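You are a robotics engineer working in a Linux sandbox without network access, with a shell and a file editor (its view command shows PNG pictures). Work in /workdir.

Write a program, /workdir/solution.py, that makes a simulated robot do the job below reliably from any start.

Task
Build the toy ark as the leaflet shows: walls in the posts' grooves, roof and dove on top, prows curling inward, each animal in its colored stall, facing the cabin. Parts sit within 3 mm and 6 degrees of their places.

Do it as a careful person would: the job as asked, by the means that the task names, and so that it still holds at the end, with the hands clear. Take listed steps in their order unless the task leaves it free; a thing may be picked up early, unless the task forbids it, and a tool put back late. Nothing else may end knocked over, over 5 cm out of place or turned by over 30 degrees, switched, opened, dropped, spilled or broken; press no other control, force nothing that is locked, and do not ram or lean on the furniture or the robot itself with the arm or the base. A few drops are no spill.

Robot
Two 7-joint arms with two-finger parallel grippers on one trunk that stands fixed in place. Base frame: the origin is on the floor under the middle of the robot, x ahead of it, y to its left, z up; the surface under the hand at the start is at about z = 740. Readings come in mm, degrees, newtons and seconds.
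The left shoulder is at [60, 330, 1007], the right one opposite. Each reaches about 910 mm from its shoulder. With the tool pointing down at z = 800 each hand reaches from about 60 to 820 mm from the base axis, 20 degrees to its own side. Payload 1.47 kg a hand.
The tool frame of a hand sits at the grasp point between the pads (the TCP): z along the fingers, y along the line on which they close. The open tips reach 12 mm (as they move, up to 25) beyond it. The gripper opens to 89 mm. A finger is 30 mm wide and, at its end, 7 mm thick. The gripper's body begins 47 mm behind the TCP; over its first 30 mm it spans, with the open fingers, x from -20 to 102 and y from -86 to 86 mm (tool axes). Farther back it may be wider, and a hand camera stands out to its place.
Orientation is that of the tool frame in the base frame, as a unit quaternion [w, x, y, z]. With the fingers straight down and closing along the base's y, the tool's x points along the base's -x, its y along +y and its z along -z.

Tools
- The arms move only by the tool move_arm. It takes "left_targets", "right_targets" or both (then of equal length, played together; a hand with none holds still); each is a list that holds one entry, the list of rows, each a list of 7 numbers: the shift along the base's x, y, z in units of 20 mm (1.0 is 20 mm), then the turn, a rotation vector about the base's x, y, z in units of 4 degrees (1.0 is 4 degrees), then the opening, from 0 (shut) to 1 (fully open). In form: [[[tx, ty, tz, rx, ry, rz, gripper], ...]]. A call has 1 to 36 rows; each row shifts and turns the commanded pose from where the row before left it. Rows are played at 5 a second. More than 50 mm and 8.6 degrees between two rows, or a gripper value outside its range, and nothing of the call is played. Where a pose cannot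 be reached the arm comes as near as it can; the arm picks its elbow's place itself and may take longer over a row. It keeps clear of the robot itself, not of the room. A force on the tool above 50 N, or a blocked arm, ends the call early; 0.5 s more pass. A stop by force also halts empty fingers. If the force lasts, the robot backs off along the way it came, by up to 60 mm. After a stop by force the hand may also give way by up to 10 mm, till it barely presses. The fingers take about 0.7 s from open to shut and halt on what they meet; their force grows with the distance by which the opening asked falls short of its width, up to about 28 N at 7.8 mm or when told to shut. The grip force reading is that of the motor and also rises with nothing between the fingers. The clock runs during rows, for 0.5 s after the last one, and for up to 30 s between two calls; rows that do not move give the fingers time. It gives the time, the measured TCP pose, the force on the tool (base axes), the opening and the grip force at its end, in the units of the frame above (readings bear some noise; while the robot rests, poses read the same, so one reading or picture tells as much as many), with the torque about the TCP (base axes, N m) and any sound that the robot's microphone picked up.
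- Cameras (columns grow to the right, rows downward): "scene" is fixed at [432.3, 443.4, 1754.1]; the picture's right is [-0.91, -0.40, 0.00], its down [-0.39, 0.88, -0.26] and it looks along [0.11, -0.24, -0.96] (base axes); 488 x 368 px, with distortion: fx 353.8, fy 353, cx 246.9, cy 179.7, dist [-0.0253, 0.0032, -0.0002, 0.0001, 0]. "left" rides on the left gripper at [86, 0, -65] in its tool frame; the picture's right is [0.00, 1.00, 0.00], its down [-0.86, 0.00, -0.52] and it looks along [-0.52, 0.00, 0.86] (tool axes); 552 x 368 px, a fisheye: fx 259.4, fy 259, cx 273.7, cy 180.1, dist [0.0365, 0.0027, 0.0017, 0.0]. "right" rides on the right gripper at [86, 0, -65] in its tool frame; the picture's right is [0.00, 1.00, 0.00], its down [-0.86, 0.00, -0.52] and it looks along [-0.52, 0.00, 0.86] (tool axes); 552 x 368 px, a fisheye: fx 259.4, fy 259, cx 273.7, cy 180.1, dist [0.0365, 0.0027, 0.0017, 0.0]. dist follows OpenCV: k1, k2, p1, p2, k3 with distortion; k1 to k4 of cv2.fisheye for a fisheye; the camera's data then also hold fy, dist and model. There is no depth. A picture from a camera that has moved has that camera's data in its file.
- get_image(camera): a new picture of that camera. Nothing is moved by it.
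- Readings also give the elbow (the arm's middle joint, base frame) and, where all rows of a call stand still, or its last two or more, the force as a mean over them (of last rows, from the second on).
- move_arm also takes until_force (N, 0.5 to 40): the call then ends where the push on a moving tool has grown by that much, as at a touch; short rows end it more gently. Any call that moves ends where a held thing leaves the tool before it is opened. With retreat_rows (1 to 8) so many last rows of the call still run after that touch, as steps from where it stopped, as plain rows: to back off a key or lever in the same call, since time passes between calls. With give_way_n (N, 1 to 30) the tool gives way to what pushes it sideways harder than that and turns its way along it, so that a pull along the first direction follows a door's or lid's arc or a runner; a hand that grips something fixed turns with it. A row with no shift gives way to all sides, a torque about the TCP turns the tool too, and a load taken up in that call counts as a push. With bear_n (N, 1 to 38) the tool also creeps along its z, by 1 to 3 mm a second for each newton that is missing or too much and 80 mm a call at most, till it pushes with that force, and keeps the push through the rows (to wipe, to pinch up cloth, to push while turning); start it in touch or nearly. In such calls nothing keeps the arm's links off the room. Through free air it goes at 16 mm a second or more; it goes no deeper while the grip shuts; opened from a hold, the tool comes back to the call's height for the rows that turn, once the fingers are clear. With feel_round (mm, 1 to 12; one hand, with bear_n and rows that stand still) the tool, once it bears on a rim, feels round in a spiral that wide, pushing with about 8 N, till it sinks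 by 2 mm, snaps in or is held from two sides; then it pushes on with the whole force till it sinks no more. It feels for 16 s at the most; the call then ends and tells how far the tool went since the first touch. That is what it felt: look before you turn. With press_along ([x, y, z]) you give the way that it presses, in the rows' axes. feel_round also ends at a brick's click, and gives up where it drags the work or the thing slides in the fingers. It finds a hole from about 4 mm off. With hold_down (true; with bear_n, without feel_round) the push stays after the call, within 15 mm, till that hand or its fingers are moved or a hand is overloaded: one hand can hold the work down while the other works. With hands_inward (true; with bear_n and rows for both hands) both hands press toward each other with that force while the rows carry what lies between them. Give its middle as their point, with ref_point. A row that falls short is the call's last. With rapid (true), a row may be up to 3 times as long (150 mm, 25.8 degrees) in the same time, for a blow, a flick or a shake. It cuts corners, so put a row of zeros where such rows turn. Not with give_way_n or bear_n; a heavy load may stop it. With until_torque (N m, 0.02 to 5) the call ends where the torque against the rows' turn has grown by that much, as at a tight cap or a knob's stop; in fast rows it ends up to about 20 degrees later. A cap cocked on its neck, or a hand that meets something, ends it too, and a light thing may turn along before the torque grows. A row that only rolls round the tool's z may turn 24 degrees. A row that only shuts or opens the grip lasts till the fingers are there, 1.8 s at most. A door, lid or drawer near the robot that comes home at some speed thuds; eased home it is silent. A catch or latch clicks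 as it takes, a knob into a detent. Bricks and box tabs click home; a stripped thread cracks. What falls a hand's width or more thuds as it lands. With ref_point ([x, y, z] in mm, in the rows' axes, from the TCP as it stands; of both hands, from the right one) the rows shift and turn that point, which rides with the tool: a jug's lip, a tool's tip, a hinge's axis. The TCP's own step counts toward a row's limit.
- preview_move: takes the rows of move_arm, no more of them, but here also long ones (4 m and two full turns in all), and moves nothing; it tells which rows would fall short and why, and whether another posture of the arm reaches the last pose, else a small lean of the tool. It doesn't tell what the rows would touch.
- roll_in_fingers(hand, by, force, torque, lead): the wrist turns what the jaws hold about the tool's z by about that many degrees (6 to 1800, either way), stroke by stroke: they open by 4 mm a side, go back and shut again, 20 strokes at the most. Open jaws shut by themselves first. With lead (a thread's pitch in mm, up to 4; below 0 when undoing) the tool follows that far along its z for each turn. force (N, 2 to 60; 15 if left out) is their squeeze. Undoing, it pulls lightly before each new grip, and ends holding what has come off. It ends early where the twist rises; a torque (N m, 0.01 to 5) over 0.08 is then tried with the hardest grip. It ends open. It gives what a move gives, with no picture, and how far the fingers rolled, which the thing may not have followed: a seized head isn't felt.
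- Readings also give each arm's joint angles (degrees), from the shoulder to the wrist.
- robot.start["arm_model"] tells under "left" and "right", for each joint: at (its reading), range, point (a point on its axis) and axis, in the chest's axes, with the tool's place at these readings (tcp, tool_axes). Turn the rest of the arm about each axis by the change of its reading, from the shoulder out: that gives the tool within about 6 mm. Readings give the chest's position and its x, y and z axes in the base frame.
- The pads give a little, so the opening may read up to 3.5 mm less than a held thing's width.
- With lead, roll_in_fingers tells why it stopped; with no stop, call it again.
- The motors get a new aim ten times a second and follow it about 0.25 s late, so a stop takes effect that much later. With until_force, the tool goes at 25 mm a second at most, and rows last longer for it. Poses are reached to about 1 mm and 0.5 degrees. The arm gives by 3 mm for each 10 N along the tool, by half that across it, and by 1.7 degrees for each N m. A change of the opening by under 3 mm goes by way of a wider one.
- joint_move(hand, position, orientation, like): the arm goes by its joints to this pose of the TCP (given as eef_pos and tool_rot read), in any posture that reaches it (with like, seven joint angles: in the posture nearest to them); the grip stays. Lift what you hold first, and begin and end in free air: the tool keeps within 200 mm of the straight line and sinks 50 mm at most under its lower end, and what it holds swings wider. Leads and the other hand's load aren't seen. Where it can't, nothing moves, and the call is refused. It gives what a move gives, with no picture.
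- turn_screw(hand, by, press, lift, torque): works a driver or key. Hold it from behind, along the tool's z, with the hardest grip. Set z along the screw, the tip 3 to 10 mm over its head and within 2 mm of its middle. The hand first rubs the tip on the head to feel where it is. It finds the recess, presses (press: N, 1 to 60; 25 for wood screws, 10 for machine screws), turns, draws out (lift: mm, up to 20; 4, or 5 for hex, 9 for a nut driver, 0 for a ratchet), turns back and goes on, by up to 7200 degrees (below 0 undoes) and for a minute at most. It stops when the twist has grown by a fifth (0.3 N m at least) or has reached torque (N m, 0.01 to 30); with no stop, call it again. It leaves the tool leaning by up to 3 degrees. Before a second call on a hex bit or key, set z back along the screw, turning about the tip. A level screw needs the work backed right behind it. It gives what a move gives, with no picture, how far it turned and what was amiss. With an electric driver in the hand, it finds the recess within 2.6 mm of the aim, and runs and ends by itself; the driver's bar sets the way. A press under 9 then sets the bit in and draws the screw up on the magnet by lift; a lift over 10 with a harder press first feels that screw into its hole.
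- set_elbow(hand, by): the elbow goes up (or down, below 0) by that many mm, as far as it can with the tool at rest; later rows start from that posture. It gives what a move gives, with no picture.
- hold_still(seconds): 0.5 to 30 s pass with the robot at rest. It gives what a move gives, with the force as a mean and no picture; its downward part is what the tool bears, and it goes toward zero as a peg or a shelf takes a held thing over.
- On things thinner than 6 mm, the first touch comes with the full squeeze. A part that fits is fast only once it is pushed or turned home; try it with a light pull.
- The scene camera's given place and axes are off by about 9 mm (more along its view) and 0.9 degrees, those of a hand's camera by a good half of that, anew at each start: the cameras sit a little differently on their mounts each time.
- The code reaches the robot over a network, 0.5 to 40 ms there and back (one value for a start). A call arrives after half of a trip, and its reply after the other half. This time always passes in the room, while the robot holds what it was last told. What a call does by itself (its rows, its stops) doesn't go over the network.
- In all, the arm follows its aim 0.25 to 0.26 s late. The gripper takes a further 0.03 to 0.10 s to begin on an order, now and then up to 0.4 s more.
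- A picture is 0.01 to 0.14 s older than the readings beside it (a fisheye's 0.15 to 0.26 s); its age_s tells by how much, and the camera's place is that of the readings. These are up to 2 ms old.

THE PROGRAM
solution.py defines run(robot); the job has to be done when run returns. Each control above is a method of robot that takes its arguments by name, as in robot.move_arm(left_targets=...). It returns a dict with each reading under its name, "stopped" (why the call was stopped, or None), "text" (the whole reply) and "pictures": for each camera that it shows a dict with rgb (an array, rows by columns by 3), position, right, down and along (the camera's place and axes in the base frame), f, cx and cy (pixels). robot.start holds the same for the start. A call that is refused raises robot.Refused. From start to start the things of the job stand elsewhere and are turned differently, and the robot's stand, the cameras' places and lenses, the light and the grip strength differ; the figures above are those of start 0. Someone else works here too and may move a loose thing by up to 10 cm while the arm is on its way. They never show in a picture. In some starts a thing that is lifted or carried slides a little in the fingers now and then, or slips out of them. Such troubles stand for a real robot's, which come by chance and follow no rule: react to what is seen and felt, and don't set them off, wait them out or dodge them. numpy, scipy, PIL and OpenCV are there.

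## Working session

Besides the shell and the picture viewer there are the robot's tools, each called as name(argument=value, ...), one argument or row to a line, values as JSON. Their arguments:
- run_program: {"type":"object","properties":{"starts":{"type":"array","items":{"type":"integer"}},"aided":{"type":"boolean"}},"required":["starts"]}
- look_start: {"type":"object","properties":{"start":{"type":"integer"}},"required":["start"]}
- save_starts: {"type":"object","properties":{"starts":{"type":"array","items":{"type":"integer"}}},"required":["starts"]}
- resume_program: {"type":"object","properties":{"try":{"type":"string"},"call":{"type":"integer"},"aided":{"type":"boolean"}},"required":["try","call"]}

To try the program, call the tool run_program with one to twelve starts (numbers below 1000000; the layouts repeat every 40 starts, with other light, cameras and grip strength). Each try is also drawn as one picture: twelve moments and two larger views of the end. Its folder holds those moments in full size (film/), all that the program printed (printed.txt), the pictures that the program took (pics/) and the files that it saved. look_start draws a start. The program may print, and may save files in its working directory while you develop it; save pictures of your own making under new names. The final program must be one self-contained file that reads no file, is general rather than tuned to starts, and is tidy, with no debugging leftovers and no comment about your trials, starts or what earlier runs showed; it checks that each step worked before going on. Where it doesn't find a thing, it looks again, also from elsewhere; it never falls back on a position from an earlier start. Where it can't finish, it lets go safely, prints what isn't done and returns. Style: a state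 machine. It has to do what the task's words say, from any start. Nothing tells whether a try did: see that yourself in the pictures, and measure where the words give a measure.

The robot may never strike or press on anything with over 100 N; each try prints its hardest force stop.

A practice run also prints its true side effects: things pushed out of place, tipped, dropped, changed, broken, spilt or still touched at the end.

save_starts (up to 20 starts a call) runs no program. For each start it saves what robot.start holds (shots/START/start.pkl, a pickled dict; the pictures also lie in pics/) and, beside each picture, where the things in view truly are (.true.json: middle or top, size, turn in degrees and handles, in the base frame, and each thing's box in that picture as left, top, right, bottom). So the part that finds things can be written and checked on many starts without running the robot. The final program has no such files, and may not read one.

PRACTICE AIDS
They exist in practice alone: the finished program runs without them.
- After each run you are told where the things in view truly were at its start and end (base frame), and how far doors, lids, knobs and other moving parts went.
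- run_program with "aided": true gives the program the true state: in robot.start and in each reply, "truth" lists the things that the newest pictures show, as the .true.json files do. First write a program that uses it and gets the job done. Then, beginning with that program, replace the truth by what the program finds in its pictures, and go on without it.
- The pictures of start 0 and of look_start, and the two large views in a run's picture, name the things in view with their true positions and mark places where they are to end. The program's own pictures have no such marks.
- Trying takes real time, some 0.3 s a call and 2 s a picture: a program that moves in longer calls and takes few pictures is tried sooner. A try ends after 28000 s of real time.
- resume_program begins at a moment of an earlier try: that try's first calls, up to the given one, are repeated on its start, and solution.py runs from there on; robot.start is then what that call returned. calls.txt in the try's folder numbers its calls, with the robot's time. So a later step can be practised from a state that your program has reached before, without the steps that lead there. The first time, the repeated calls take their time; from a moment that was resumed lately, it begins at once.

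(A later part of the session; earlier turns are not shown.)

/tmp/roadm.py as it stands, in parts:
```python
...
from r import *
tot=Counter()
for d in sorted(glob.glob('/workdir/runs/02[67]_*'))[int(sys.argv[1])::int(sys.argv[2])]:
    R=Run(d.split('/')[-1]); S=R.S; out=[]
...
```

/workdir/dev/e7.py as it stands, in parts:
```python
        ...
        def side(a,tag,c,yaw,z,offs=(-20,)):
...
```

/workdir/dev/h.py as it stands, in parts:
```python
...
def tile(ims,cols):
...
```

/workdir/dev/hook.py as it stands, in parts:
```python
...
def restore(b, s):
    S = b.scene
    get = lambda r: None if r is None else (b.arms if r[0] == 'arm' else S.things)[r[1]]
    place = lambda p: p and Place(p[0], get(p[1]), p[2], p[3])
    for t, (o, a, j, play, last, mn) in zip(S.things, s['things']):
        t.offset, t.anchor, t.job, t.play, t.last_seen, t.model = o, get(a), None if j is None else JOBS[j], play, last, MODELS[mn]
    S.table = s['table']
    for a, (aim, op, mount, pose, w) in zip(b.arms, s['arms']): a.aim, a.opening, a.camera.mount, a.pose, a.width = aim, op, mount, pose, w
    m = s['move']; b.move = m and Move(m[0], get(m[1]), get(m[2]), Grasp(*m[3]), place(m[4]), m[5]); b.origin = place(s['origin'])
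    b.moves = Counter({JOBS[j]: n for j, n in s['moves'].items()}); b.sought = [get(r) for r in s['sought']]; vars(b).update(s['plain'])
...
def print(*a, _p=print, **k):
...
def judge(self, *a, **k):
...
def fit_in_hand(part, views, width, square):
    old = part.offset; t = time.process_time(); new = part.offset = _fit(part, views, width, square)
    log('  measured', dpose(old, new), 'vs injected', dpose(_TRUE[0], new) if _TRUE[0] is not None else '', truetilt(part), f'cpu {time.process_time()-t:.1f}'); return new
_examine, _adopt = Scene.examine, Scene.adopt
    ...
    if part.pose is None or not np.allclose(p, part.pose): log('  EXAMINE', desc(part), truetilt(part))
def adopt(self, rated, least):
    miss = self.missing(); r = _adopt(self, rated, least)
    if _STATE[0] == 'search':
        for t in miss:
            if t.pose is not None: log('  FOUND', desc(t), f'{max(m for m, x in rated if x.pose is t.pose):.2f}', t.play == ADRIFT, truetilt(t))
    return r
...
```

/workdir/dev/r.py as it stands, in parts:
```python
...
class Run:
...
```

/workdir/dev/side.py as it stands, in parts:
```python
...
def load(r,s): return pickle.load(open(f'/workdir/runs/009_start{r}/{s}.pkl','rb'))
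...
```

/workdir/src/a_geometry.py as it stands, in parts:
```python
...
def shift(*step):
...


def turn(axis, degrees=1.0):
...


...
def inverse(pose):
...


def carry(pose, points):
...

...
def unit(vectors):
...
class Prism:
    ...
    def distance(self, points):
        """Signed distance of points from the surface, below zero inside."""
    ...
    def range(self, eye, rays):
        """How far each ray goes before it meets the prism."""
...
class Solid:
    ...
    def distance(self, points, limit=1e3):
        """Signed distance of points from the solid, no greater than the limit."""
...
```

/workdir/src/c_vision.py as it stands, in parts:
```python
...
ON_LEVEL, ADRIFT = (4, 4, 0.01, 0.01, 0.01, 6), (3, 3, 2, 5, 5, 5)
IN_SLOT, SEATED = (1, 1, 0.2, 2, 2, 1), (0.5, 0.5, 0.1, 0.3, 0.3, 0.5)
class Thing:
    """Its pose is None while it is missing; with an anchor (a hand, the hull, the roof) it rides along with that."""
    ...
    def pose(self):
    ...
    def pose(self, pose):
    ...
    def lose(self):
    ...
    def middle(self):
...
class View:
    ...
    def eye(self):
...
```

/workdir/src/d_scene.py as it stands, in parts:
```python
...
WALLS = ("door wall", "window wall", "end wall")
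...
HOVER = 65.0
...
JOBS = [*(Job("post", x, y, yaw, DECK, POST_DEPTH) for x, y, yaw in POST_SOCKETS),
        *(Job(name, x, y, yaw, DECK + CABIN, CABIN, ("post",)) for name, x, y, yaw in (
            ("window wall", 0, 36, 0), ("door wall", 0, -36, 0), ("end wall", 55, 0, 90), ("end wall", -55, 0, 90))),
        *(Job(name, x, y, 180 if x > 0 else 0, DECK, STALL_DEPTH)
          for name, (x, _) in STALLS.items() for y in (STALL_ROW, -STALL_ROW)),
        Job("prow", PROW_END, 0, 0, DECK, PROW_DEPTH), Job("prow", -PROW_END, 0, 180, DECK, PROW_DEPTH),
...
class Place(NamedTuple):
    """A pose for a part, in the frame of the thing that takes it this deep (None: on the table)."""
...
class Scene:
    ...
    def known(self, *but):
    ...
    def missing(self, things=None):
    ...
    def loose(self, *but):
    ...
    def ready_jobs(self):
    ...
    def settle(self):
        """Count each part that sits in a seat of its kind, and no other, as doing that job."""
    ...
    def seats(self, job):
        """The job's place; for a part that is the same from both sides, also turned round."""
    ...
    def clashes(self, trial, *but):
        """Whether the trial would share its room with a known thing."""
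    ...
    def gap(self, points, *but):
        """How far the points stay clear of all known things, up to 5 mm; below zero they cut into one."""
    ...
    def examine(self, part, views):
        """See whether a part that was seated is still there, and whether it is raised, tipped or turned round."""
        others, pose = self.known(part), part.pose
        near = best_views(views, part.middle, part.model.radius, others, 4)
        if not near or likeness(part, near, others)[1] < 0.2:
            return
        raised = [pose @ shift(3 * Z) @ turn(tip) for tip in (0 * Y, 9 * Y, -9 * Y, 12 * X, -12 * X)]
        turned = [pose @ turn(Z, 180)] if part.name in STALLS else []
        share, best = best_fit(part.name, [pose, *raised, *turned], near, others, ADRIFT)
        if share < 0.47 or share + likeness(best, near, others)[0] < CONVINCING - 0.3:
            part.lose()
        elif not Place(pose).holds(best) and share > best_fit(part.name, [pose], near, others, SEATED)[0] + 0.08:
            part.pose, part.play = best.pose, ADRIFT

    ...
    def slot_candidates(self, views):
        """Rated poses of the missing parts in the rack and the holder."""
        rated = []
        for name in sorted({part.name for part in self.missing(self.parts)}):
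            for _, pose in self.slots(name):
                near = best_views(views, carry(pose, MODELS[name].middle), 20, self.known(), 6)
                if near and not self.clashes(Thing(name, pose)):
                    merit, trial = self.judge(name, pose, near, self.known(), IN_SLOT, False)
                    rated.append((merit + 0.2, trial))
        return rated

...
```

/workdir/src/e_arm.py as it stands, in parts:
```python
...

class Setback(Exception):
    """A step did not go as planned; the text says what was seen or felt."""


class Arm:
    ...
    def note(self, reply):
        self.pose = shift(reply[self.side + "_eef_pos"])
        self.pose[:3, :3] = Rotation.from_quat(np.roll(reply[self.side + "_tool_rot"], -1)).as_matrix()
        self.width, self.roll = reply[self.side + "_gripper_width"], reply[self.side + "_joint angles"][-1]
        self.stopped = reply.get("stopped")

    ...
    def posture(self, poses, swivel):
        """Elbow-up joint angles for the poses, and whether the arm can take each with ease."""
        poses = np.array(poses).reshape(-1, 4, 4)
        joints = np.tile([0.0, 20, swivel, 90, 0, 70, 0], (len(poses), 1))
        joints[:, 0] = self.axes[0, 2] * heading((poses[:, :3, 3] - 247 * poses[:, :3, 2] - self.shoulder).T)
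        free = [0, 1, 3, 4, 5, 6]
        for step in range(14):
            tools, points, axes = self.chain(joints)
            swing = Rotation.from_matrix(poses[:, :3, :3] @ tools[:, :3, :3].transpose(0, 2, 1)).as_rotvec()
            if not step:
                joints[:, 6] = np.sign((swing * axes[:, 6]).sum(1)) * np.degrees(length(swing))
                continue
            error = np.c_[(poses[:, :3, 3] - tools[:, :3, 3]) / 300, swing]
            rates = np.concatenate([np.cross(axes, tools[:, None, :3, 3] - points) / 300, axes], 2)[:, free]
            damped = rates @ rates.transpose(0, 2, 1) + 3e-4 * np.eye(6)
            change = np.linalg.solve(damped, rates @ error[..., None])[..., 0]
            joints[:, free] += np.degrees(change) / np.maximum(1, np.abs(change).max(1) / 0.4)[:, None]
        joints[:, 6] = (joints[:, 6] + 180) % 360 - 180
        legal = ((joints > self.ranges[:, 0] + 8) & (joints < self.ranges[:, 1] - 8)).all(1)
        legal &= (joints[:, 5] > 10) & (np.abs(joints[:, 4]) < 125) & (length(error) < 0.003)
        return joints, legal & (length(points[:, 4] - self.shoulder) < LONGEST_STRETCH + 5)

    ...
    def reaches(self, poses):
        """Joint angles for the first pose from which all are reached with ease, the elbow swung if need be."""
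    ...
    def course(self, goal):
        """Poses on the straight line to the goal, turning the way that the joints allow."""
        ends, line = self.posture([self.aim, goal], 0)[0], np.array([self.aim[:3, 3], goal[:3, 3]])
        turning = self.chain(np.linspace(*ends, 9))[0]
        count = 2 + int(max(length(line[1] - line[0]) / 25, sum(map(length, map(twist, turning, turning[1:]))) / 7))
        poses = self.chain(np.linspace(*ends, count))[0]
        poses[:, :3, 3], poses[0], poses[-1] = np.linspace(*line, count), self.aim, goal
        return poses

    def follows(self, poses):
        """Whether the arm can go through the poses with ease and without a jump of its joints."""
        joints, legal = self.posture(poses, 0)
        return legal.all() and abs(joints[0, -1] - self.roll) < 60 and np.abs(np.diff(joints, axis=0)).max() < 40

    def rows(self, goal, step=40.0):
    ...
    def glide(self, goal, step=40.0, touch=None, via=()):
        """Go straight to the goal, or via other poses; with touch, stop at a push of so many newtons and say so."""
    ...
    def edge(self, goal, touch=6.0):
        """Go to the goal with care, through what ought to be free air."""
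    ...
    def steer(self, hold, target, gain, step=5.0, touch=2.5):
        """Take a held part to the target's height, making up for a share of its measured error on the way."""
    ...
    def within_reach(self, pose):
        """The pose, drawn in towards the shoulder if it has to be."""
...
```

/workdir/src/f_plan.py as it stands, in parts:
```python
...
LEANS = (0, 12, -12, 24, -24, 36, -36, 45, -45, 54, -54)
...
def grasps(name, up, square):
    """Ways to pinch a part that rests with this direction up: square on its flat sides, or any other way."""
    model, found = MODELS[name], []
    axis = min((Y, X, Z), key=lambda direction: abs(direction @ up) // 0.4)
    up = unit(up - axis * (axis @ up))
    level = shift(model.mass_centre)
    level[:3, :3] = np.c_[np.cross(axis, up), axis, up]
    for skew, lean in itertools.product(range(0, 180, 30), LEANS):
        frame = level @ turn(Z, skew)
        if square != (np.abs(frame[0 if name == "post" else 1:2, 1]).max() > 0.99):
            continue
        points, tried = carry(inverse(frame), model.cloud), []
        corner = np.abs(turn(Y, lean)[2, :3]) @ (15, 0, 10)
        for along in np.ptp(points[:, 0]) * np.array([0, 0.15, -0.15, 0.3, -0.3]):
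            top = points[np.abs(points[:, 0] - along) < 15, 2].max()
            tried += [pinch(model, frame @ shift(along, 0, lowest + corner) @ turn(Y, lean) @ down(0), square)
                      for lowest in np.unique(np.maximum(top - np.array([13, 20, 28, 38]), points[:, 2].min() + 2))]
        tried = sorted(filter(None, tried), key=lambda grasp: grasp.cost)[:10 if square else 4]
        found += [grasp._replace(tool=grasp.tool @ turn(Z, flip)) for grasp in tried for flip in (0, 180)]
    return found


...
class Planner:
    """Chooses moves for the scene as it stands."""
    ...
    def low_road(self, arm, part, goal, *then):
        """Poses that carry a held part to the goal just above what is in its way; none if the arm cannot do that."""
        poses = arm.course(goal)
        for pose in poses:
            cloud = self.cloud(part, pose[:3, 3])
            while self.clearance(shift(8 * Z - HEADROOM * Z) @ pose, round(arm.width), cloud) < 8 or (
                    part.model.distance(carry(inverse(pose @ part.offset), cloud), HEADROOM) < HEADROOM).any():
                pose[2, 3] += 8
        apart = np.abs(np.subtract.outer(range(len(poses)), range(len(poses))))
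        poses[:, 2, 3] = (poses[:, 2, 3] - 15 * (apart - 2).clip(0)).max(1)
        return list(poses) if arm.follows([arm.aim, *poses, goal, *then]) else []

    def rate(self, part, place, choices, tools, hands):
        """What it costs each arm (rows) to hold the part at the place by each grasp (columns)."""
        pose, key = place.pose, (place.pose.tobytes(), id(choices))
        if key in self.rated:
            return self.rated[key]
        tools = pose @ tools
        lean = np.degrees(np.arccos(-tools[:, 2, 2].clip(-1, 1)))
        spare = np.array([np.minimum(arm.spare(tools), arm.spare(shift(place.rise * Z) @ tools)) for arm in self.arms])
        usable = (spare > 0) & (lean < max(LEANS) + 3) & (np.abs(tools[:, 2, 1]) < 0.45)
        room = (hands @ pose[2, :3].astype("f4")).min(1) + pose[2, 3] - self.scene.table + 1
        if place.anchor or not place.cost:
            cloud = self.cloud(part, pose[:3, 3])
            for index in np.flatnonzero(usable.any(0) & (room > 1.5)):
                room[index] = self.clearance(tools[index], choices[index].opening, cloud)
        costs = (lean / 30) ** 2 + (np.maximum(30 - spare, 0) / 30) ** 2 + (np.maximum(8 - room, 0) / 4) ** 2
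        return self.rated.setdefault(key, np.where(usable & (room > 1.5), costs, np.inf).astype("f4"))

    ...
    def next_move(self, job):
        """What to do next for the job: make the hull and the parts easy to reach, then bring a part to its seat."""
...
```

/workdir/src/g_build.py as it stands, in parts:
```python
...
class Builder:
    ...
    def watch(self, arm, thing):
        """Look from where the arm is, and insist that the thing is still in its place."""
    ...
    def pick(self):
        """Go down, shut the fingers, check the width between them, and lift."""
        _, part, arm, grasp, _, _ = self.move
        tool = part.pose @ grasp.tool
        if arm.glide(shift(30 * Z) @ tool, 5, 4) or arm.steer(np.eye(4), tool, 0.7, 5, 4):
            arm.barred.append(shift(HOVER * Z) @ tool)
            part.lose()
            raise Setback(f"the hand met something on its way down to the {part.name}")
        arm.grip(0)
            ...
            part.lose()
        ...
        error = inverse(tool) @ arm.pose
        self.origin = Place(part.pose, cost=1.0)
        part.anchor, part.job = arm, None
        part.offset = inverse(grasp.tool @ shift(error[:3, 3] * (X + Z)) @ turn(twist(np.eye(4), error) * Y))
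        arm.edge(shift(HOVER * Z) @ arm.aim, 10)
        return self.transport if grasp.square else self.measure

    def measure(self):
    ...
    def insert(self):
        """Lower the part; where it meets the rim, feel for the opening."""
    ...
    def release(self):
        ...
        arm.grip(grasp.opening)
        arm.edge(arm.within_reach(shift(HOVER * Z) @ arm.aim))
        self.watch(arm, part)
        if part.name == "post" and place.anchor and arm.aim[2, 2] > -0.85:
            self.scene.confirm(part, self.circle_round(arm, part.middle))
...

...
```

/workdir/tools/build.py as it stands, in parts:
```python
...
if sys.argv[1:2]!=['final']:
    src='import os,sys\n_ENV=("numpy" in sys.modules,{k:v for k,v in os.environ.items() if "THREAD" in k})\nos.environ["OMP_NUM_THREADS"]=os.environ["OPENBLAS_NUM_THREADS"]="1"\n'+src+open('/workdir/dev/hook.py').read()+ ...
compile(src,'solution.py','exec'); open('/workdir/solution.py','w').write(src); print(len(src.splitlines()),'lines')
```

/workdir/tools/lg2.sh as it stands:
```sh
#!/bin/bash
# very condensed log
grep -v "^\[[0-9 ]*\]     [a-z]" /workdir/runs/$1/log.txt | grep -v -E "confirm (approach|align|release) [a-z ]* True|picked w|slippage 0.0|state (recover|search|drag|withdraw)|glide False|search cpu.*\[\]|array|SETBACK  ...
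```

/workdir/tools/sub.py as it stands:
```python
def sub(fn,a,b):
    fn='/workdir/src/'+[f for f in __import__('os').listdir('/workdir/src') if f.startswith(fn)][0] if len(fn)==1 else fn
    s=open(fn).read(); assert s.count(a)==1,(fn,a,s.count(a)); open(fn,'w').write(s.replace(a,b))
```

run_program(
  starts=[1,13,20,16],
  aided=true,
)

```text
start 1: the program ran to its end; ended at 1513 s after 910 calls; force stops 0; side effects: none; picture: runs/032_start1/film.png
truly, at the start (base frame, mm): ark hull middle [681.0, -45.0, 767.0], turned -78.0 degrees; grooved post middle [440.0, 218.0, 783.0], turned -85.0 degrees; grooved post middle [478.0, 286.0, 783.0], turned 2.0 degrees; grooved post middle [480.0, 228.0, 783.0], turned -21.0 degrees; grooved post middle [535.0, 271.0, 783.0], turned 84.0 degrees; door wall middle [675.0, 246.0, 782.0], turned 0.0 degrees; window wall middle [675.0, 322.0, 782.0], turned 0.0 degrees; end wall middle [675.0, 284.0, 782.0], turned 0.0 degrees; end wall middle [675.0, 208.0, 782.0], turned 0.0 degrees; ark roof middle [803.0, -363.0, 765.0], turned -8.0 degrees; curled prow middle [487.0, -399.0, 781.0], turned -90.0 degrees; curled prow middle [603.0, -399.0, 781.0], turned -90.0 degrees; wooden dove middle [546.0, -297.0, 765.0], turned -7.0 degrees; wooden sheep middle [463.0, 172.0, 759.0], turned 23.0 degrees; wooden sheep middle [494.0, -181.0, 759.0], turned -90.0 degrees; wooden giraffe middle [531.0, -238.0, 780.0], turned 159.0 degrees
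truly, at the end (base frame, mm): ark hull middle [657.0, -32.0, 767.0], turned -86.0 degrees; grooved post middle [697.0, -85.0, 823.0], turned -86.0 degrees; grooved post middle [625.0, -90.0, 823.0], turned -176.0 degrees; grooved post middle [617.0, 20.0, 823.0], turned 94.0 degrees; grooved post middle [689.0, 25.0, 823.0], turned 5.0 degrees; door wall middle [674.0, 246.0, 782.0], turned 0.0 degrees; window wall middle [694.0, -31.0, 835.0], turned -86.0 degrees; end wall middle [656.0, -13.0, 797.0], turned 44.0 degrees; end wall middle [781.0, 203.0, 743.0], turned 174.0 degrees; ark roof middle [803.0, -363.0, 765.0], turned -8.0 degrees; curled prow middle [487.0, -399.0, 781.0], turned -90.0 degrees; curled prow middle [603.0, -399.0, 781.0], turned -90.0 degrees; wooden dove middle [546.0, -297.0, 765.0], turned -7.0 degrees; wooden sheep middle [463.0, 172.0, 759.0], turned 23.0 degrees; wooden sheep middle [494.0, -181.0, 759.0], turned -90.0 degrees; wooden giraffe middle [531.0, -238.0, 780.0], turned 159.0 degrees

start 13: the program ran to its end; ended at 1240 s after 669 calls; force stops 0; side effects: none; picture: runs/032_start13/film.png
truly, at the start (base frame, mm): ark hull middle [675.0, 150.0, 767.0], turned -90.0 degrees; grooved post middle [429.0, 467.0, 783.0], turned -87.0 degrees; grooved post middle [549.0, 336.0, 783.0], turned -16.0 degrees; grooved post middle [510.0, 542.0, 783.0], turned -9.0 degrees; grooved post middle [549.0, 468.0, 783.0], turned 60.0 degrees; door wall middle [675.0, 446.0, 782.0], turned 0.0 degrees; window wall middle [675.0, 522.0, 782.0], turned 0.0 degrees; end wall middle [675.0, 484.0, 782.0], turned 0.0 degrees; end wall middle [675.0, 408.0, 782.0], turned 0.0 degrees; ark roof middle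 [750.0, -226.0, 765.0], turned -1.0 degrees; curled prow middle [487.0, -199.0, 781.0], turned -90.0 degrees; curled prow middle [603.0, -199.0, 781.0], turned -90.0 degrees; wooden dove middle [522.0, -91.0, 765.0], turned -31.0 degrees; wooden sheep middle [563.0, 391.0, 759.0], turned -15.0 degrees; wooden sheep middle [467.0, 31.0, 759.0], turned 30.0 degrees; wooden giraffe middle [621.0, -91.0, 780.0], turned -138.0 degrees
truly, at the end (base frame, mm): ark hull middle [675.0, 150.0, 767.0], turned -90.0 degrees; grooved post middle [711.0, 204.0, 823.0], turned 0.0 degrees; grooved post middle [711.0, 95.0, 823.0], turned -90.0 degrees; grooved post middle [639.0, 95.0, 823.0], turned 180.0 degrees; grooved post middle [639.0, 205.0, 823.0], turned 90.0 degrees; door wall middle [675.0, 449.0, 782.0], turned 0.0 degrees; window wall middle [669.0, 431.0, 791.0], turned 0.0 degrees; end wall middle [675.0, 95.0, 830.0], turned 0.0 degrees; end wall middle [675.0, 204.0, 830.0], turned 0.0 degrees; ark roof middle [750.0, -226.0, 765.0], turned -1.0 degrees; curled prow middle [487.0, -199.0, 781.0], turned -90.0 degrees; curled prow middle [603.0, -199.0, 781.0], turned -90.0 degrees; wooden dove middle [522.0, -91.0, 765.0], turned -31.0 degrees; wooden sheep middle [521.0, 121.0, 759.0], turned 0.0 degrees; wooden sheep middle [467.0, 31.0, 759.0], turned 30.0 degrees; wooden giraffe middle [621.0, -91.0, 780.0], turned -138.0 degrees

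start 20: the program ran to its end; ended at 1500 s after 858 calls; force stops 0; side effects: ark wall front is still touched; picture: runs/032_start20/film.png
truly, at the start (base frame, mm): ark hull middle [722.0, 169.0, 767.0], turned -90.0 degrees; grooved post middle [478.0, 546.0, 783.0], turned -90.0 degrees; grooved post middle [628.0, 470.0, 783.0], turned 9.0 degrees; grooved post middle [501.0, 482.0, 783.0], turned 34.0 degrees; grooved post middle [619.0, 360.0, 783.0], turned 118.0 degrees; door wall middle [725.0, 446.0, 782.0], turned 0.0 degrees; window wall middle [725.0, 522.0, 782.0], turned 0.0 degrees; end wall middle [725.0, 484.0, 782.0], turned 0.0 degrees; end wall middle [725.0, 408.0, 782.0], turned 0.0 degrees; ark roof middle [783.0, -146.0, 765.0], turned -113.0 degrees; curled prow middle [537.0, -199.0, 781.0], turned -90.0 degrees; curled prow middle [653.0, -199.0, 781.0], turned -90.0 degrees; wooden dove middle [501.0, -266.0, 765.0], turned -175.0 degrees; wooden sheep middle [500.0, 360.0, 759.0], turned -9.0 degrees; wooden sheep middle [536.0, -131.0, 759.0], turned -166.0 degrees; wooden giraffe middle [534.0, 423.0, 780.0], turned 71.0 degrees
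truly, at the end (base frame, mm): ark hull middle [692.0, 168.0, 767.0], turned -91.0 degrees; grooved post middle [656.0, 114.0, 823.0], turned 179.0 degrees; grooved post middle [729.0, 222.0, 823.0], turned -1.0 degrees; grooved post middle [658.0, 224.0, 823.0], turned 89.0 degrees; grooved post middle [727.0, 113.0, 823.0], turned -91.0 degrees; door wall middle [540.0, 341.0, 855.0], turned -176.0 degrees; window wall middle [728.0, 167.0, 830.0], turned -91.0 degrees; end wall middle [725.0, 484.0, 782.0], turned 0.0 degrees; end wall middle [725.0, 411.0, 782.0], turned 0.0 degrees; ark roof middle [783.0, -146.0, 765.0], turned -113.0 degrees; curled prow middle [537.0, -199.0, 781.0], turned -90.0 degrees; curled prow middle [653.0, -199.0, 781.0], turned -90.0 degrees; wooden dove middle [501.0, -266.0, 765.0], turned -175.0 degrees; wooden sheep middle [501.0, 25.0, 759.0], turned 0.0 degrees; wooden sheep middle [536.0, -131.0, 759.0], turned -166.0 degrees; wooden giraffe middle [511.0, 490.0, 780.0], turned 0.0 degrees

start 16: the program ran to its end; ended at 1316 s after 736 calls; force stops 0; side effects: none; picture: runs/032_start16/film.png
truly, at the start (base frame, mm): ark hull middle [661.0, 136.0, 767.0], turned -92.0 degrees; grooved post middle [474.0, 550.0, 783.0], turned -89.0 degrees; grooved post middle [430.0, 333.0, 783.0], turned -11.0 degrees; grooved post middle [536.0, 519.0, 783.0], turned -24.0 degrees; grooved post middle [456.0, 404.0, 783.0], turned 53.0 degrees; door wall middle [675.0, 446.0, 782.0], turned 0.0 degrees; window wall middle [675.0, 522.0, 782.0], turned 0.0 degrees; end wall middle [675.0, 484.0, 782.0], turned 0.0 degrees; end wall middle [675.0, 408.0, 782.0], turned 0.0 degrees; ark roof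 middle [794.0, -200.0, 765.0], turned -33.0 degrees; curled prow middle [487.0, -199.0, 781.0], turned -90.0 degrees; curled prow middle [603.0, -199.0, 781.0], turned -90.0 degrees; wooden dove middle [640.0, -256.0, 765.0], turned -93.0 degrees; wooden sheep middle [449.0, 273.0, 759.0], turned -72.0 degrees; wooden sheep middle [579.0, -153.0, 759.0], turned -110.0 degrees; wooden giraffe middle [438.0, -124.0, 780.0], turned -125.0 degrees
truly, at the end (base frame, mm): ark hull middle [661.0, 137.0, 767.0], turned -93.0 degrees; grooved post middle [700.0, 190.0, 823.0], turned -2.0 degrees; grooved post middle [623.0, 84.0, 823.0], turned 177.0 degrees; grooved post middle [628.0, 193.0, 823.0], turned 87.0 degrees; door wall middle [625.0, 138.0, 830.0], turned -93.0 degrees; ark roof middle [661.0, 137.0, 883.0], turned 87.0 degrees; curled prow middle [487.0, -199.0, 781.0], turned -90.0 degrees; curled prow middle [603.0, -199.0, 781.0], turned -90.0 degrees; wooden dove middle [640.0, -256.0, 765.0], turned -93.0 degrees; wooden sheep middle [449.0, 273.0, 759.0], turned -72.0 degrees; wooden sheep middle [579.0, -153.0, 759.0], turned -110.0 degrees; wooden giraffe middle [438.0, -124.0, 780.0], turned -125.0 degrees; wooden giraffe middle [495.0, -93.0, 780.0], turned -57.0 degrees; wooden elephant middle [544.0, 72.0, 764.0], turned -50.0 degrees; wooden elephant middle [470.0, 147.0, 764.0], turned 1.0 degrees; wooden lion middle [471.0, -301.0, 763.0], turned 0.0 degrees
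```

```bash
cd /workdir; for r in 032_start1 032_start13; do echo "== $r"; tools/lg2.sh $r 175 | grep -v -E "SKIM|ROAD|TEXT|STOP (move|joint)|state measure" | awk '/INJECT/{p=1} p' | sed 's/vs injected//; s/the commanded pose.*//'; done
```

```text
== 032_start1
[269 463] INJECT drop at [665. -28. 944.] 0.7957130894601432
[292 496] FOUND end wall [665.9 -21. 794.5] yaw -167.4 up [-0.12 0.26 0.96] 1.30 True TRUE [-1.7 -0.4 -0.4] yaw 179 tilt 17 mine tilt 17
[292 496] ===== left end wall [665.9 -21. 794.5] yaw -167.4 up [-0.12 0.26 0.96] cost 7.7 lean 17 6 -> [675. 283. 746.] STOP  tool [-3. -0. 69.]
[301 517] SETBACK in pick pick: the hand met something on its way down to the end wall
[324 553] FOUND end wall [661.9 -21.6 796.1] yaw 11.8 up [-0.05 0.29 0.96] 1.34 True TRUE [-0.1 -0.7 -2.] yaw 0 tilt 18 mine tilt 17
[324 553] ===== left end wall [661.9 -21.6 796.1] yaw 11.8 up [-0.05 0.29 0.96] cost 8.2 lean 17 0 -> [675. 283. 746.] STOP  tool [9. -0. 58.]
[332 575] SETBACK in pick pick: the hand met something on its way down to the end wall
[355 611] FOUND end wall [662.2 -21.6 796.4] yaw 12.3 up [-0.06 0.29 0.95] 1.41 True TRUE [0.1 -0.8 -2.2] yaw -0 tilt 18 mine tilt 17
[355 611] ===== left end wall [662.2 -21.6 796.4] yaw 12.3 up [-0.06 0.29 0.95] cost 8.5 lean 21 12 -> [675. 283. 746.] STOP  tool [6. -0. 70.]
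[364 632] SETBACK in pick pick: the hand met something on its way down to the end wall
[387 668] FOUND end wall [662. -21.6 794.9] yaw 12.8 up [-0.05 0.29 0.96] 1.32 True TRUE [-0.3 0.4 -0.9] yaw -1 tilt 18 mine tilt 17
[387 668] ===== left door wall [627.8 -49.2 793.9] yaw 91.9  cost 7.0 lean 0 0 -> [675. 321. 746.] STOP  tool [-0. -0. 58.]
[416 725] ===== left window wall [699.9 -47.3 793.9] yaw -88.8 up [0.01 -0.01 1.] cost 9.2 lean 24 24 -> [675. 245. 746.] STOP  tool [-6. -0. 72.]
[427 746] REFUSED joint_move it found no way there; nothing moved
[427 746] REFUSED joint_move it found no way there; nothing moved
[445 776] ===== left window wall [675. 245.4 745.9] yaw 0.4 up [0.01 0. 1.] cost 3.4 lean 23 24 -> [700. -47. 794.]  tool [-6. -0. 72.]
[469 818] ===== left door wall [674.9 321.5 745.9] yaw 0.3  cost 1.2 lean 12 12 -> [628. -50. 794.]  tool [-3. -0. 60.]
[480 842] REFUSED joint_move it found no way there; nothing moved
[513 888] measured [-0.93 -0.06 0.87 -0.13 -0.19 0.02]  TRUE [0.1 0.3 -0.8] yaw 0 tilt 12 mine tilt 12 cpu 0.5
[531 917] ===== left end wall [675.2 207.1 745.9] yaw 0.3 up [-0.01 0. 1.] cost 4.2 lean 24 24 -> [665. -104. 794.]  tool [-6. -0. 72.]
[545 945] INJECT drop at [673. 124. 946.] 0.24887848832061407
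[567 978] search cpu 13 missing ['end wall']
[624 1066] FOUND end wall [676. -66. 796.9] yaw -138.8 up [-0.66 0.75 0.] 1.50 False TRUE [0.3 -0.7 0.1] yaw 179 tilt 90 mine tilt 90
[624 1066] ===== left door wall [628. -49.8 793.9] yaw -88.6 up [0.01 0. 1.] cost 7.1 lean 0 0 -> [675. 245. 746.] STOP  tool [-0. -0. 58.]
[665 1161] measured [1.2 -0.16 6.26 0.03 0.38 0.16]  TRUE [0.1 -0.3 -0.5] yaw 0 tilt 1 mine tilt 1 cpu 0.5
[680 1189] ===== left window wall [699.5 -47.9 793.9] yaw -88.0  cost 8.6 lean 24 24 -> [675. 321. 746.] STOP  tool [-6. -0. 62.]
[691 1214] REFUSED joint_move it found no way there; nothing moved
[691 1214] REFUSED joint_move it found no way there; nothing moved
[705 1240] ===== left end wall [676. -66. 796.9] yaw -138.8 up [-0.66 0.75 0.] cost 13.8 lean 12 12 -> [470. 340. 743.] STOP ROUGH up [0. 1. 0.] tool [5. 20. 9.]
[711 1255] ===== left end wall [666.7 -69.4 796.9] yaw -142.8 up [-0.6 0.8 0.] cost 13.4 lean 12 12 -> [470. 340. 743.] STOP ROUGH up [0. 1. 0.] tool [5. 20. 9.]
[720 1271] SETBACK in pick pick: the fingers closed to 0 mm on the end wall, not 70
[745 1309] FOUND end wall [784.9 238. 742.9] yaw 173.5 up [-0.11 -0.99 0.] 1.70 False TRUE [0.1 0.2 0.1] yaw 0 tilt 90 mine tilt 90
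[745 1309] ===== left window wall [675. 321.2 745.9] yaw -0.0 up [0.02 -0. 1.] cost 2.9 lean 23 24 -> [700. -48. 794.]  tool [-6. -0. 62.]
[757 1342] REFUSED joint_move it found no way there; nothing moved
[757 1342] REFUSED joint_move it found no way there; nothing moved
[797 1388] REFUSED joint_move it found no way there; nothing moved
[797 1388] REFUSED joint_move it found no way there; nothing moved
[815 1410] measured [0.98 -0.09 0.9 0.04 -0.59 0.07]  TRUE [0.8 0.5 -0.5] yaw -0 tilt 23 mine tilt 23 cpu 0.4
[855 1449] REFUSED joint_move it found no way there; nothing moved
[855 1449] REFUSED joint_move it found no way there; nothing moved
[873 1470] measured [0.08 -0.15 -0.36 -0.05 0.01 0.16]  TRUE [0. 0.1 -0.] yaw 0 tilt 23 mine tilt 23 cpu 0.5
[891 1500] ===== left door wall [674.9 245.2 745.9] yaw -0.0 up [-0.01 -0. 1.] cost 1.4 lean 12 12 -> [621. -36. 794.]  tool [-12. -0. 60.]
[897 1513] END ['door wall', 'end wall', 'end wall'] cpu 160 MB 210 setbacks 6
== 032_start13
[186 321] INJECT drop at [684. 427. 958.] 0.25515989681004514
[208 352] search cpu 12 missing ['window wall']
[266 446] search cpu 21 missing ['window wall']
[324 554] search cpu 22 missing ['window wall']
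[324 554] ===== left door wall [674.7 446.1 745.9] yaw -0.2  cost 0.9 lean 0 0 -> [639. 150. 794.]  tool [-0. -0. 58.]
[330 591] approach door wall False 0.38 [0. 0. 0. 0. -0. 0.] TRUE [0.3 3. 0.6] yaw 0 tilt 7
[330 591] SETBACK in approach approach: the door wall is not seen where it was
[353 623] search cpu 23 missing ['door wall', 'window wall']
[411 726] FOUND window wall [669.1 414.1 762.1] yaw -0.1 up [-0. 0.5 0.86] 1.24 True TRUE [-0. -1. -1.8] yaw 0 tilt 31 mine tilt 30
[411 726] FOUND door wall [675.3 446.5 746.1] yaw 0.3  1.17 False TRUE [-0.3 2.6 0.4] yaw -0 tilt 7 mine tilt 0
[411 726] ===== left sheep [561.4 391.3 740.1] yaw -14.7  cost 5.8 lean 0 0 -> [519. 120. 740.] STOP  tool [-0. -0. 35.]
[433 803] ===== left end wall [674.7 483.9 746.1] yaw -0.4  cost 1.2 lean 0 0 -> [675. 94. 794.]  tool [-0. -0. 68.]
[457 861] ===== left end wall [675. 407.4 746.] yaw -0.2  cost 2.3 lean 0 0 -> [675. 205. 794.]  tool [-0. -0. 68.]
[463 880] approach end wall False 0.37 [-0. 0. 0. -0. 0. 0.] TRUE [-0. -2.5 0.5] yaw 0 tilt 6
[463 880] SETBACK in approach approach: the end wall is not seen where it was
[486 912] search cpu 14 missing ['end wall']
[544 1009] search cpu 22 missing ['end wall']
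[602 1119] FOUND end wall [675.1 408. 746.2] yaw -0.1 up [-0. -0.1 1.] 1.71 False TRUE [-0. 0.5 0.5] yaw 0 tilt 6 mine tilt 6
[602 1119] ===== left end wall [675.1 408. 746.2] yaw -0.1 up [-0. -0.1 1.] cost 1.2 lean 6 0 -> [675. 205. 794.]  tool [-0. -0. 68.]
[626 1166] state inspect
[667 1236] inspect hull True 1.76 [-0.12 -0.1 -0. -0. 0. -0.1] TRUE [-0.1 0.4 -0.1] yaw 0 tilt 0
[667 1236] state finish
[669 1240] END ['window wall', 'door wall'] cpu 238 MB 225 setbacks 3
```

```bash
cd /workdir; for r in 032_start20 032_start16; do echo "== $r"; tools/lg2.sh $r 175 | grep -v -E "SKIM|ROAD|TEXT|STOP (move|joint)|state measure" | awk '/INJECT/{p=1} p' | sed 's/vs injected//; s/the commanded pose.*//'; done
```

```text
== 032_start20
[512 856] INJECT drop at [721. 416. 955.] 0.0864944412738189
[534 886] search cpu 13 missing ['door wall']
[592 979] FOUND door wall [609.2 344.8 742.8] yaw 155.0 up [-0.42 -0.91 -0.] 1.29 False TRUE [-0.2 0.3 0.2] yaw -180 tilt 90 mine tilt 90
[592 979] ===== left giraffe [533.7 421.6 739.7] yaw 71.2  cost 6.8 lean 0 0 -> [509. 490. 740.] STOP  tool [-11. -0. 48.]
[614 1041] ===== left sheep [499.4 360.1 739.7] yaw -8.4  cost 6.1 lean 0 0 -> [499. 25. 740.] STOP  tool [-0. -0. 35.]
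[629 1076] slippage -2.0 TRUE [0.4 0.3 -2.5] yaw -0 tilt 1
[648 1102] measured [-0.35 -0.23 -1.95 -0.02 1.27 0.06]  TRUE [-0. -0.2 -0.9] yaw 0 tilt 1 mine tilt 1 cpu 0.4
[662 1126] ===== left door wall [609.2 344.8 742.8] yaw 155.0 up [-0.42 -0.91 -0.] cost 0.3 lean 0 PULL tool [3. -27. 37.]
[671 1152] WIPE [-60.1 37.6 0.2] F [-0.5 -0.7 2.5] None
[692 1180] FOUND door wall [549.2 382.4 742.8] yaw 155.2 up [-0.42 -0.91 0.] 1.28 False TRUE [0.7 0.8 0.2] yaw 180 tilt 90 mine tilt 90
[692 1180] ===== left door wall [549.2 382.4 742.8] yaw 155.2 up [-0.42 -0.91 0.] cost 29.9 lean 45 45 -> [547. 349. 789.] STOP ROUGH up [1. 0. 0.] tool [6. -22. 36.]
[703 1221] SETBACK in measure measure: the left arm was stopped in row 5 (left hand): the held thing left the tool; 
[720 1246] search cpu 9 missing ['door wall']
[778 1334] FOUND door wall [516.1 286.4 742.8] yaw -77.0 up [0.97 0.23 -0.] 1.35 False TRUE [0.3 0.6 0.2] yaw -0 tilt 90 mine tilt 90
[778 1334] ===== left door wall [516.1 286.4 742.8] yaw -77.0 up [0.97 0.23 -0.] cost 29.0 lean 54 36 -> [573. 376. 789.] STOP ROUGH up [-1. 0. 0.] tool [-7. -22. 36.]
[804 1397] FOUND lion [526.1 231.8 748.] yaw -52.9 up [-0.8 -0.6 -0.03] 1.36 False mine tilt 92
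[804 1397] ===== left door wall [515.9 286.8 742.8] yaw -77.2 up [0.98 0.22 -0.] cost 29.0 lean 54 36 -> [571. 358. 789.] STOP ROUGH up [-1. 0. 0.] tool [-7. -22. 36.]
[833 1455] measured [-0.48 -0.13 0.05 0.01 0.52 0.17]  TRUE [0.8 0.6 -0.6] yaw 1 tilt 90 mine tilt 90 cpu 0.5
[847 1476] ===== right door wall [570.8 357. 788.7] yaw 152.3 up [-0.86 -0.51 0.] cost 5.8 lean 45 45 -> [657. 169. 794.]  tool [-10. -0. 71.]
[858 1500] END ['door wall', 'end wall', 'end wall', 'roof'] cpu 212 MB 211 setbacks 3
== 032_start16
[253 434] INJECT drop at [680. 349. 951.] 0.4370442630336695
[275 463] search cpu 12 missing ['window wall']
[333 558] search cpu 23 missing ['window wall']
[391 670] FOUND window wall [583.8 329.4 741.2] yaw 140.8 up [0.59 0.74 0.32] 1.29 True TRUE [0.1 -0.6 0.4] yaw -180 tilt 73 mine tilt 71
[391 670] ===== left window wall [583.8 329.4 741.2] yaw 140.8 up [0.59 0.74 0.32] cost 40.2 lean 19 0 -> [469. 418. 743.] STOP ROUGH up [0. 1. 0.] tool [-29. 17. 36.]
[419 742] measured [-0.8 1.93 1.09 1. -0.02 0.32]  TRUE [0.4 -0.6 -0.4] yaw -180 tilt 91 mine tilt 91 cpu 0.6
[432 764] ===== left window wall [468.7 417.8 742.6] yaw 59.7 up [0.86 -0.5 0.] cost 29.0 lean 54 36 -> [556. 373. 789.] STOP ROUGH up [1. 0. 0.] tool [7. 22. 36.]
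[461 813] measured [-0.74 0.5 1.11 0.02 0.02 0.09]  TRUE [0.7 -1.1 -0.3] yaw -180 tilt 90 mine tilt 90 cpu 0.6
[475 834] ===== left window wall [556.3 372.2 788.6] yaw -169.0 up [-0.86 -0.5 -0.] cost 5.8 lean 45 45 -> [697. 135. 794.]  tool [10. -0. 71.]
[498 880] ===== left door wall [674.9 446.3 745.6] yaw -0.2  cost 0.9 lean 0 0 -> [625. 138. 794.]  tool [-0. -0. 58.]
[522 925] ===== left end wall [674.8 484.4 745.6] yaw -0.3  cost 0.8 lean 0 0 -> [658. 82. 794.]  tool [-0. -0. 58.]
[546 974] ===== left end wall [675.5 407.5 745.6] yaw 0.1 up [-0. 0.01 1.] cost 0.8 lean 0 0 -> [663. 191. 794.]  tool [-0. -0. 58.]
[571 1025] ===== right roof [793.8 -200.2 739.6] yaw -33.1  cost 6.0 lean 36 36 -> [661. 137. 858.]  tool [-30. 0. 66.]
[586 1052] INJECT drop at [673. -11. 982.] 0.7428671145442955
[608 1085] search cpu 15 missing ['roof']
[628 1126] REFUSED joint_move it found no way there; nothing moved
[648 1152] FOUND roof [664.6 -2.2 793.2] yaw 145.0 up [0. 0.01 1.] 1.60 True TRUE [0.3 0. 0.8] yaw -180 tilt 0 mine tilt 0
[648 1152] ===== left roof [664.6 -2.2 793.2] yaw 145.0 up [0. 0.01 1.] cost 8.8 lean 0 0 -> [505. 390. 740.] STOP  tool [21. 0. 62.]
[670 1210] ===== left roof [506. 388.6 739.6] yaw 30.3  cost 1.8 lean 0 0 -> [661. 137. 858.]  tool [-0. 0. 62.]
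[692 1248] state inspect
[733 1310] inspect hull True 1.65 [0.39 -0.23 -0. -0. -0. 0.06] TRUE [-0.4 0.5 0.4] yaw -0 tilt 0
[733 1310] state finish
[735 1316] END [] cpu 158 MB 228 setbacks 2
```

```bash
cd /workdir; cp -r src /tmp/src_032; python - <<'E'
exec(open('tools/sub.py').read())
# approach in the plane of the pads; give up poses of parts that leant on the one that is lifted
sub('g','''        tool = part.pose @ grasp.tool
        if arm.glide(shift(30 * Z) @ tool, 5, 4) or arm.steer(np.eye(4), tool, 0.7, 5, 4):
''','''        tool = part.pose @ grasp.tool
        along_pads = Z - tool[:3, 1] * tool[2, 1]
        if arm.glide(shift(32 * unit(along_pads)) @ tool, 5, 4) or arm.steer(np.eye(4), tool, 0.7, 5, 4):
''')
E
sed -n '/def steer/,/return/p' src/e_arm.py
```

```text
    def steer(self, hold, target, gain, step=5.0, touch=2.5):
        """Take a held part to the target's height, making up for a share of its measured error on the way."""
        now, pivot = self.pose @ hold, (self.aim @ hold)[:3, 3]
        way, swing = (target - now)[:3, 3] * [gain, gain, 1], gain * twist(now, target)
        return self.glide(shift(pivot + way) @ turn(swing) @ shift(-pivot) @ self.aim, step, touch)
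```

```bash
cd /workdir; python - <<'E'
exec(open('tools/sub.py').read())
sub('g','''        along_pads = Z - tool[:3, 1] * tool[2, 1]
        if arm.glide(shift(32 * unit(along_pads)) @ tool, 5, 4) or arm.steer(np.eye(4), tool, 0.7, 5, 4):
''','''        gain = 0.7 if abs(tool[2, 1]) < 0.03 else 1
        if arm.glide(raised(tool, 35), 5, 4) or arm.steer(np.eye(4), tool, gain, 5, 4):
''')
sub('g','''        self.origin = Place(part.pose, cost=1.0)
''','''        self.origin = Place(part.pose, cost=1.0)
        self.scene.unprop(part)
''')
sub('g','''        arm.edge(arm.within_reach(shift(HOVER * Z) @ arm.aim))
        self.watch(arm, part)
''','''        arm.edge(arm.within_reach(raised(arm.aim, HOVER)))
        self.watch(arm, part)
''')
sub('g','''        return self.transport if grasp.square else self.measure
''','''        return self.transport if grasp.square or part.name in WALLS and tool[2, 1] ** 2 < 0.001 else self.measure
''')
sub('e','''class Setback(Exception):
''','''def raised(tool, distance):
    """The tool's pose, drawn upwards in the plane of its pads."""
    return shift(distance * unit(Z - tool[:3, 1] * tool[2, 1])) @ tool


class Setback(Exception):
''')
sub('d','''        raised = [pose @ shift(3 * Z) @ turn(tip) for tip in (0 * Y, 9 * Y, -9 * Y, 12 * X, -12 * X)]
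''','''        tipped = [pose @ shift(3 * Z) @ turn(tip) for tip in (0 * Y, 9 * Y, -9 * Y, 12 * X, -12 * X)]
''')
sub('d','[pose, *raised, *turned]','[pose, *tipped, *turned]')
sub('d','''    def adopt(self, rated, least):
''','''    def unprop(self, part):
        """Give up the poses of fallen parts that lean on this one, as it is about to be lifted."""
        for other in self.loose(part):
            points = carry(inverse(part.pose) @ other.pose, other.model.cloud)
            if other.play == ADRIFT and part.model.distance(points, 4).min() < 4:
                other.lose()

    def adopt(self, rated, least):
''')
sub('d','''                if near and not self.clashes(Thing(name, pose)):
                    merit, trial = self.judge(name, pose, near, self.known(), IN_SLOT, False)
                    rated.append((merit + 0.2, trial))
''','''                for tilt in tilts if near and not self.clashes(Thing(name, pose)) else ():
                    merit, trial = self.judge(name, pose @ turn(X, tilt), near, self.known(), IN_SLOT, False)
                    rated.append((merit + 0.2, trial))
''')
sub('d','''        rated = []
        for name in sorted({part.name for part in self.missing(self.parts)}):
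''','''        rated, tilts = [], (0, 5, -5) if len(self.missing(self.parts)) < 6 else (0,)
        for name in sorted({part.name for part in self.missing(self.parts)}):
''')
sub('f','''        usable = (spare > 0) & (lean < max(LEANS) + 3) & (np.abs(tools[:, 2, 1]) < 0.45)
''','''        level = np.abs(tools[:, 2, 1]) < (0.45 if place.anchor or place.cost else 0.65)
        usable = (spare > 0) & (lean < max(LEANS) + 3) & level
''')
sub('f','''    up = unit(up - axis * (axis @ up))
''','''    leaning, up = name in WALLS and 0.15 < abs(up[1]) < 0.7, unit(up - axis * (axis @ up))
''')
sub('f','''        for along in np.ptp(points[:, 0]) * np.array([0, 0.15, -0.15, 0.3, -0.3]):
''','''        for along in np.ptp(points[:, 0]) * np.array([0, 0.15, -0.15, 0.3, -0.3, 0.5, -0.5][:5 + 2 * leaning]):
''')
sub('f','''[:10 if square else 4]
''','''[:None if leaning else 10 if square else 4]
''')
sub('f','points[:, 2].min() + 2))]','points[:, 2].min() + 1.3))]')
# low road from the posture that the arm really has
sub('e','''        self.width, self.roll = reply[self.side + "_gripper_width"], reply[self.side + "_joint angles"][-1]
''','''        self.width, self.joints = reply[self.side + "_gripper_width"], np.array(reply[self.side + "_joint angles"])
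''')
sub('e','''        joints = np.tile([0.0, 20, swivel, 90, 0, 70, 0], (len(poses), 1))
        joints[:, 0] =''','''        joints = np.tile([0.0, 20, 0, 90, 0, 70, 0], (len(poses), 1))
        joints[:, 2] = swivel
        joints[:, 0] =''')
sub('e','''        ends, line = self.posture([self.aim, goal], 0)[0], np.array([self.aim[:3, 3], goal[:3, 3]])
''','''        ends, line = (self.joints, self.posture(goal, 0)[0][0]), np.array([self.aim[:3, 3], goal[:3, 3]])
''')
sub('e','''        """Whether the arm can go through the poses with ease and without a jump of its joints."""
        joints, legal = self.posture(poses, 0)
        return legal.all() and abs(joints[0, -1] - self.roll) < 60 and np.abs(np.diff(joints, axis=0)).max() < 40
''','''        """Whether the arm can go on through the poses with ease and without a jump of its joints."""
        joints, legal = self.posture(poses, np.linspace(self.joints[2], 0, len(poses)))
        return legal[1:].all() and np.abs(np.diff([self.joints, *joints], axis=0)).max() < 40
''')
sub('f','arm.follows([arm.aim, *poses, goal, *then])','arm.follows([*poses, goal, *then])')
E
awk 'length>120 {print FILENAME": "$0}' src/*.py
python - <<'E'
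import re
s=open('/workdir/dev/hook.py').read()
s=s.replace("a.aim, a.opening, a.camera.mount, a.pose, a.width = aim, op, mount, pose, w","a.aim, a.opening, a.camera.mount, a.pose, a.width = aim, op, mount, pose, w; a.joints = a.joints if hasattr(a.robot, 'truth') else np.array(a.reaches([aim]) or a.posture(aim, 0)[0][0])")
open('/workdir/dev/hook.py','w').write(s)
E
sed -i "s#02\[67\]_\*#0[23][17]_*#" /tmp/roadm.py; python /tmp/roadm.py 12 3 2>&1 | tail -8 | grep -o -E "^start[0-9]*|[a-z]*:NO|(doo|end|win)l:[0-9/]*|Counter.*|Error.*" | tr '\n' ' '
```

```text
start78 winl:16/157 dool:14/156 endl:53/156 endl:10/154 start84 winl:42/156 dool:41/156 endl:18/156 endl:11/155 start97 winl:17/157 dool:40/157 endl:18/156 endl:11/155 Counter({True: 74}) 
```

```bash
cd /workdir; python - <<'E'
exec(open('tools/sub.py').read())
sub('g','''        return self.transport if grasp.square or part.name in WALLS and tool[2, 1] ** 2 < 0.001 else self.measure
''','''        return self.transport if (grasp.square or part.name in WALLS) and part.play != ADRIFT else self.measure
''')
E
cat > /tmp/lean.py <<'E'
import sys; sys.path.insert(0,'/workdir/dev')
from r import *
def play(R,T,n=10):
    S=R.S; out=[]; t=time.process_time()
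    for k in range(n):
        S.settle()
        if T.job: out.append('DONE'); break
        P=Planner(S,R.b.arms); m=next(filter(None,(P.next_move(j) for j in S.ready_jobs() if j.name in WALLS)),None)
        if m is None: out.append('FAIL'); break
        X_=m.thing; lean=lambda P:round(np.degrees(np.arccos(-(P@m.grasp.tool)[2,2].clip(-1,1))))
        if m.pull is not None:
            out.append(f'draw-{X_.name[:3]}'); X_.slides+=1; X_.pose=shift(m.pull)@X_.pose; X_.crowded=True; continue
        out.append(f'{X_.name[:3]}{m.arm.side[0].upper()}{lean(X_.pose)}/{lean(m.place.pose)}({m.cost:.0f})x{m.grasp.tool[0,3]:.0f}'+('' if m.grasp.square else 'R')+('@seat' if not m.place.cost else '@slot' if m.place.anchor else '@up' if abs(m.place.pose[2,1])<.5 else '@flat'))
        X_.moves+=1; X_.anchor=X_.job=None; X_.pose=m.place.pose
    return ' '.join(out)+f' {time.process_time()-t:.0f}s'
def before_walls(name):
    R=Run(name)
    for fn in sorted(glob.glob(R.dir+'/s*_approach.pkl')):
        restore(R.b,pickle.load(open(fn,'rb'))[1])
        if R.b.move.thing.name in WALLS: return R
if __name__=='__main__':
  for name in sys.argv[1:]:
    for wall,y0,tilt,gone in(('window wall',57,32,()),('door wall',-19,32,('window wall',)),('door wall',-19,-32,('window wall',)),('end wall',19,32,()),('window wall',75,52,())):
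        R=before_walls(name); S=R.S
        for g in gone:
            p=next(p for p in S.parts if p.name==g); p.pose=S.seats(next(j for j in JOBS if j.name==g))[0].pose
        T=min((p for p in S.parts if p.name==wall),key=lambda p:abs(p.middle[1]-S.rack.middle[1]-y0))
        T.pose=shift(S.rack.pose[:3,3]+[2,y0,21.6])@turn(X,tilt); print(name,wall,tilt,f'gap {S.gap(carry(T.pose,T.model.cloud),T):.1f}',play(R,T),flush=True)
E
(python /tmp/lean.py 031_start97 031_start84 > /tmp/l0.txt 2>&1 &); timeout 500 python /tmp/lean.py 031_start93 032_start20; cat /tmp/l0.txt
```

```text
031_start93 window wall 32 gap -0.1 winL47/36(20)x-56@up winL0/0(1)x-0@seat DONE 5s
031_start93 door wall 32 gap -0.1 sheL0/0(6)x-0@up endL0/0(1)x-0@seat FAIL 15s
031_start93 door wall -32 gap -0.2 endL0/0(1)x-0@seat FAIL 9s
031_start93 end wall 32 gap -1.9 winL0/0(1)x-0@seat sheL0/0(6)x-0@up endL0/0(1)x-0@seat endL12/20(14)x0R@up dooL0/0(1)x-0@seat endL0/0(1)x-0@seat DONE 18s
031_start93 window wall 52 gap -3.0 dooL0/0(1)x-0@seat endL0/0(1)x-0@seat FAIL 14s
032_start20 window wall 32 gap -0.4 winL47/36(21)x-56@up winL12/12(1)x-3@seat DONE 4s
032_start20 door wall 32 gap -0.0 endL0/0(1)x-0@seat draw-hul FAIL 16s
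032_start20 door wall -32 gap 0.3 endL1/0(1)x-0@seat draw-hul FAIL 15s
032_start20 end wall 32 gap -1.8 winL12/12(1)x-3@seat draw-hul endL1/0(1)x-0@seat endL12/20(15)x0R@up dooL0/0(1)x-0@seat endL0/0(1)x-0@seat DONE 13s
032_start20 window wall 52 gap -2.8 eleL0/0(6)x0@up dooL0/0(1)x-0@seat endL1/0(1)x-0@seat draw-hul FAIL 20s
031_start97 window wall 32 gap -0.1 eleL0/0(6)x7@up girL0/0(7)x8@up winL47/36(23)x-56@up winL36/36(4)x9@seat DONE 12s
031_start97 door wall 32 gap 0.0 girL0/0(7)x8@up endL24/24(4)x-6@seat draw-hul sheL0/0(6)x-0@up FAIL 31s
031_start97 door wall -32 gap -0.1 girL0/0(7)x-5@up eleL0/0(6)x13@up endL24/24(4)x-6@seat draw-hul FAIL 27s
031_start97 end wall 32 gap -1.9 winL36/36(4)x-9@seat draw-hul girL0/0(7)x8@up eleL0/0(6)x7@up endL12/12(2)x-3@seat endL12/20(14)x0R@up dooL0/0(1)x-0@seat endL0/0(1)x-0@seat DONE 18s
031_start97 window wall 52 gap -3.0 eleL0/0(6)x7@up girL0/0(7)x8@up dooL12/12(1)x-18@seat endL24/24(4)x-6@seat draw-hul FAIL 23s
031_start84 window wall 32 gap -0.2 winL47/36(20)x-56@up winR12/12(1)x-3@seat DONE 4s
```

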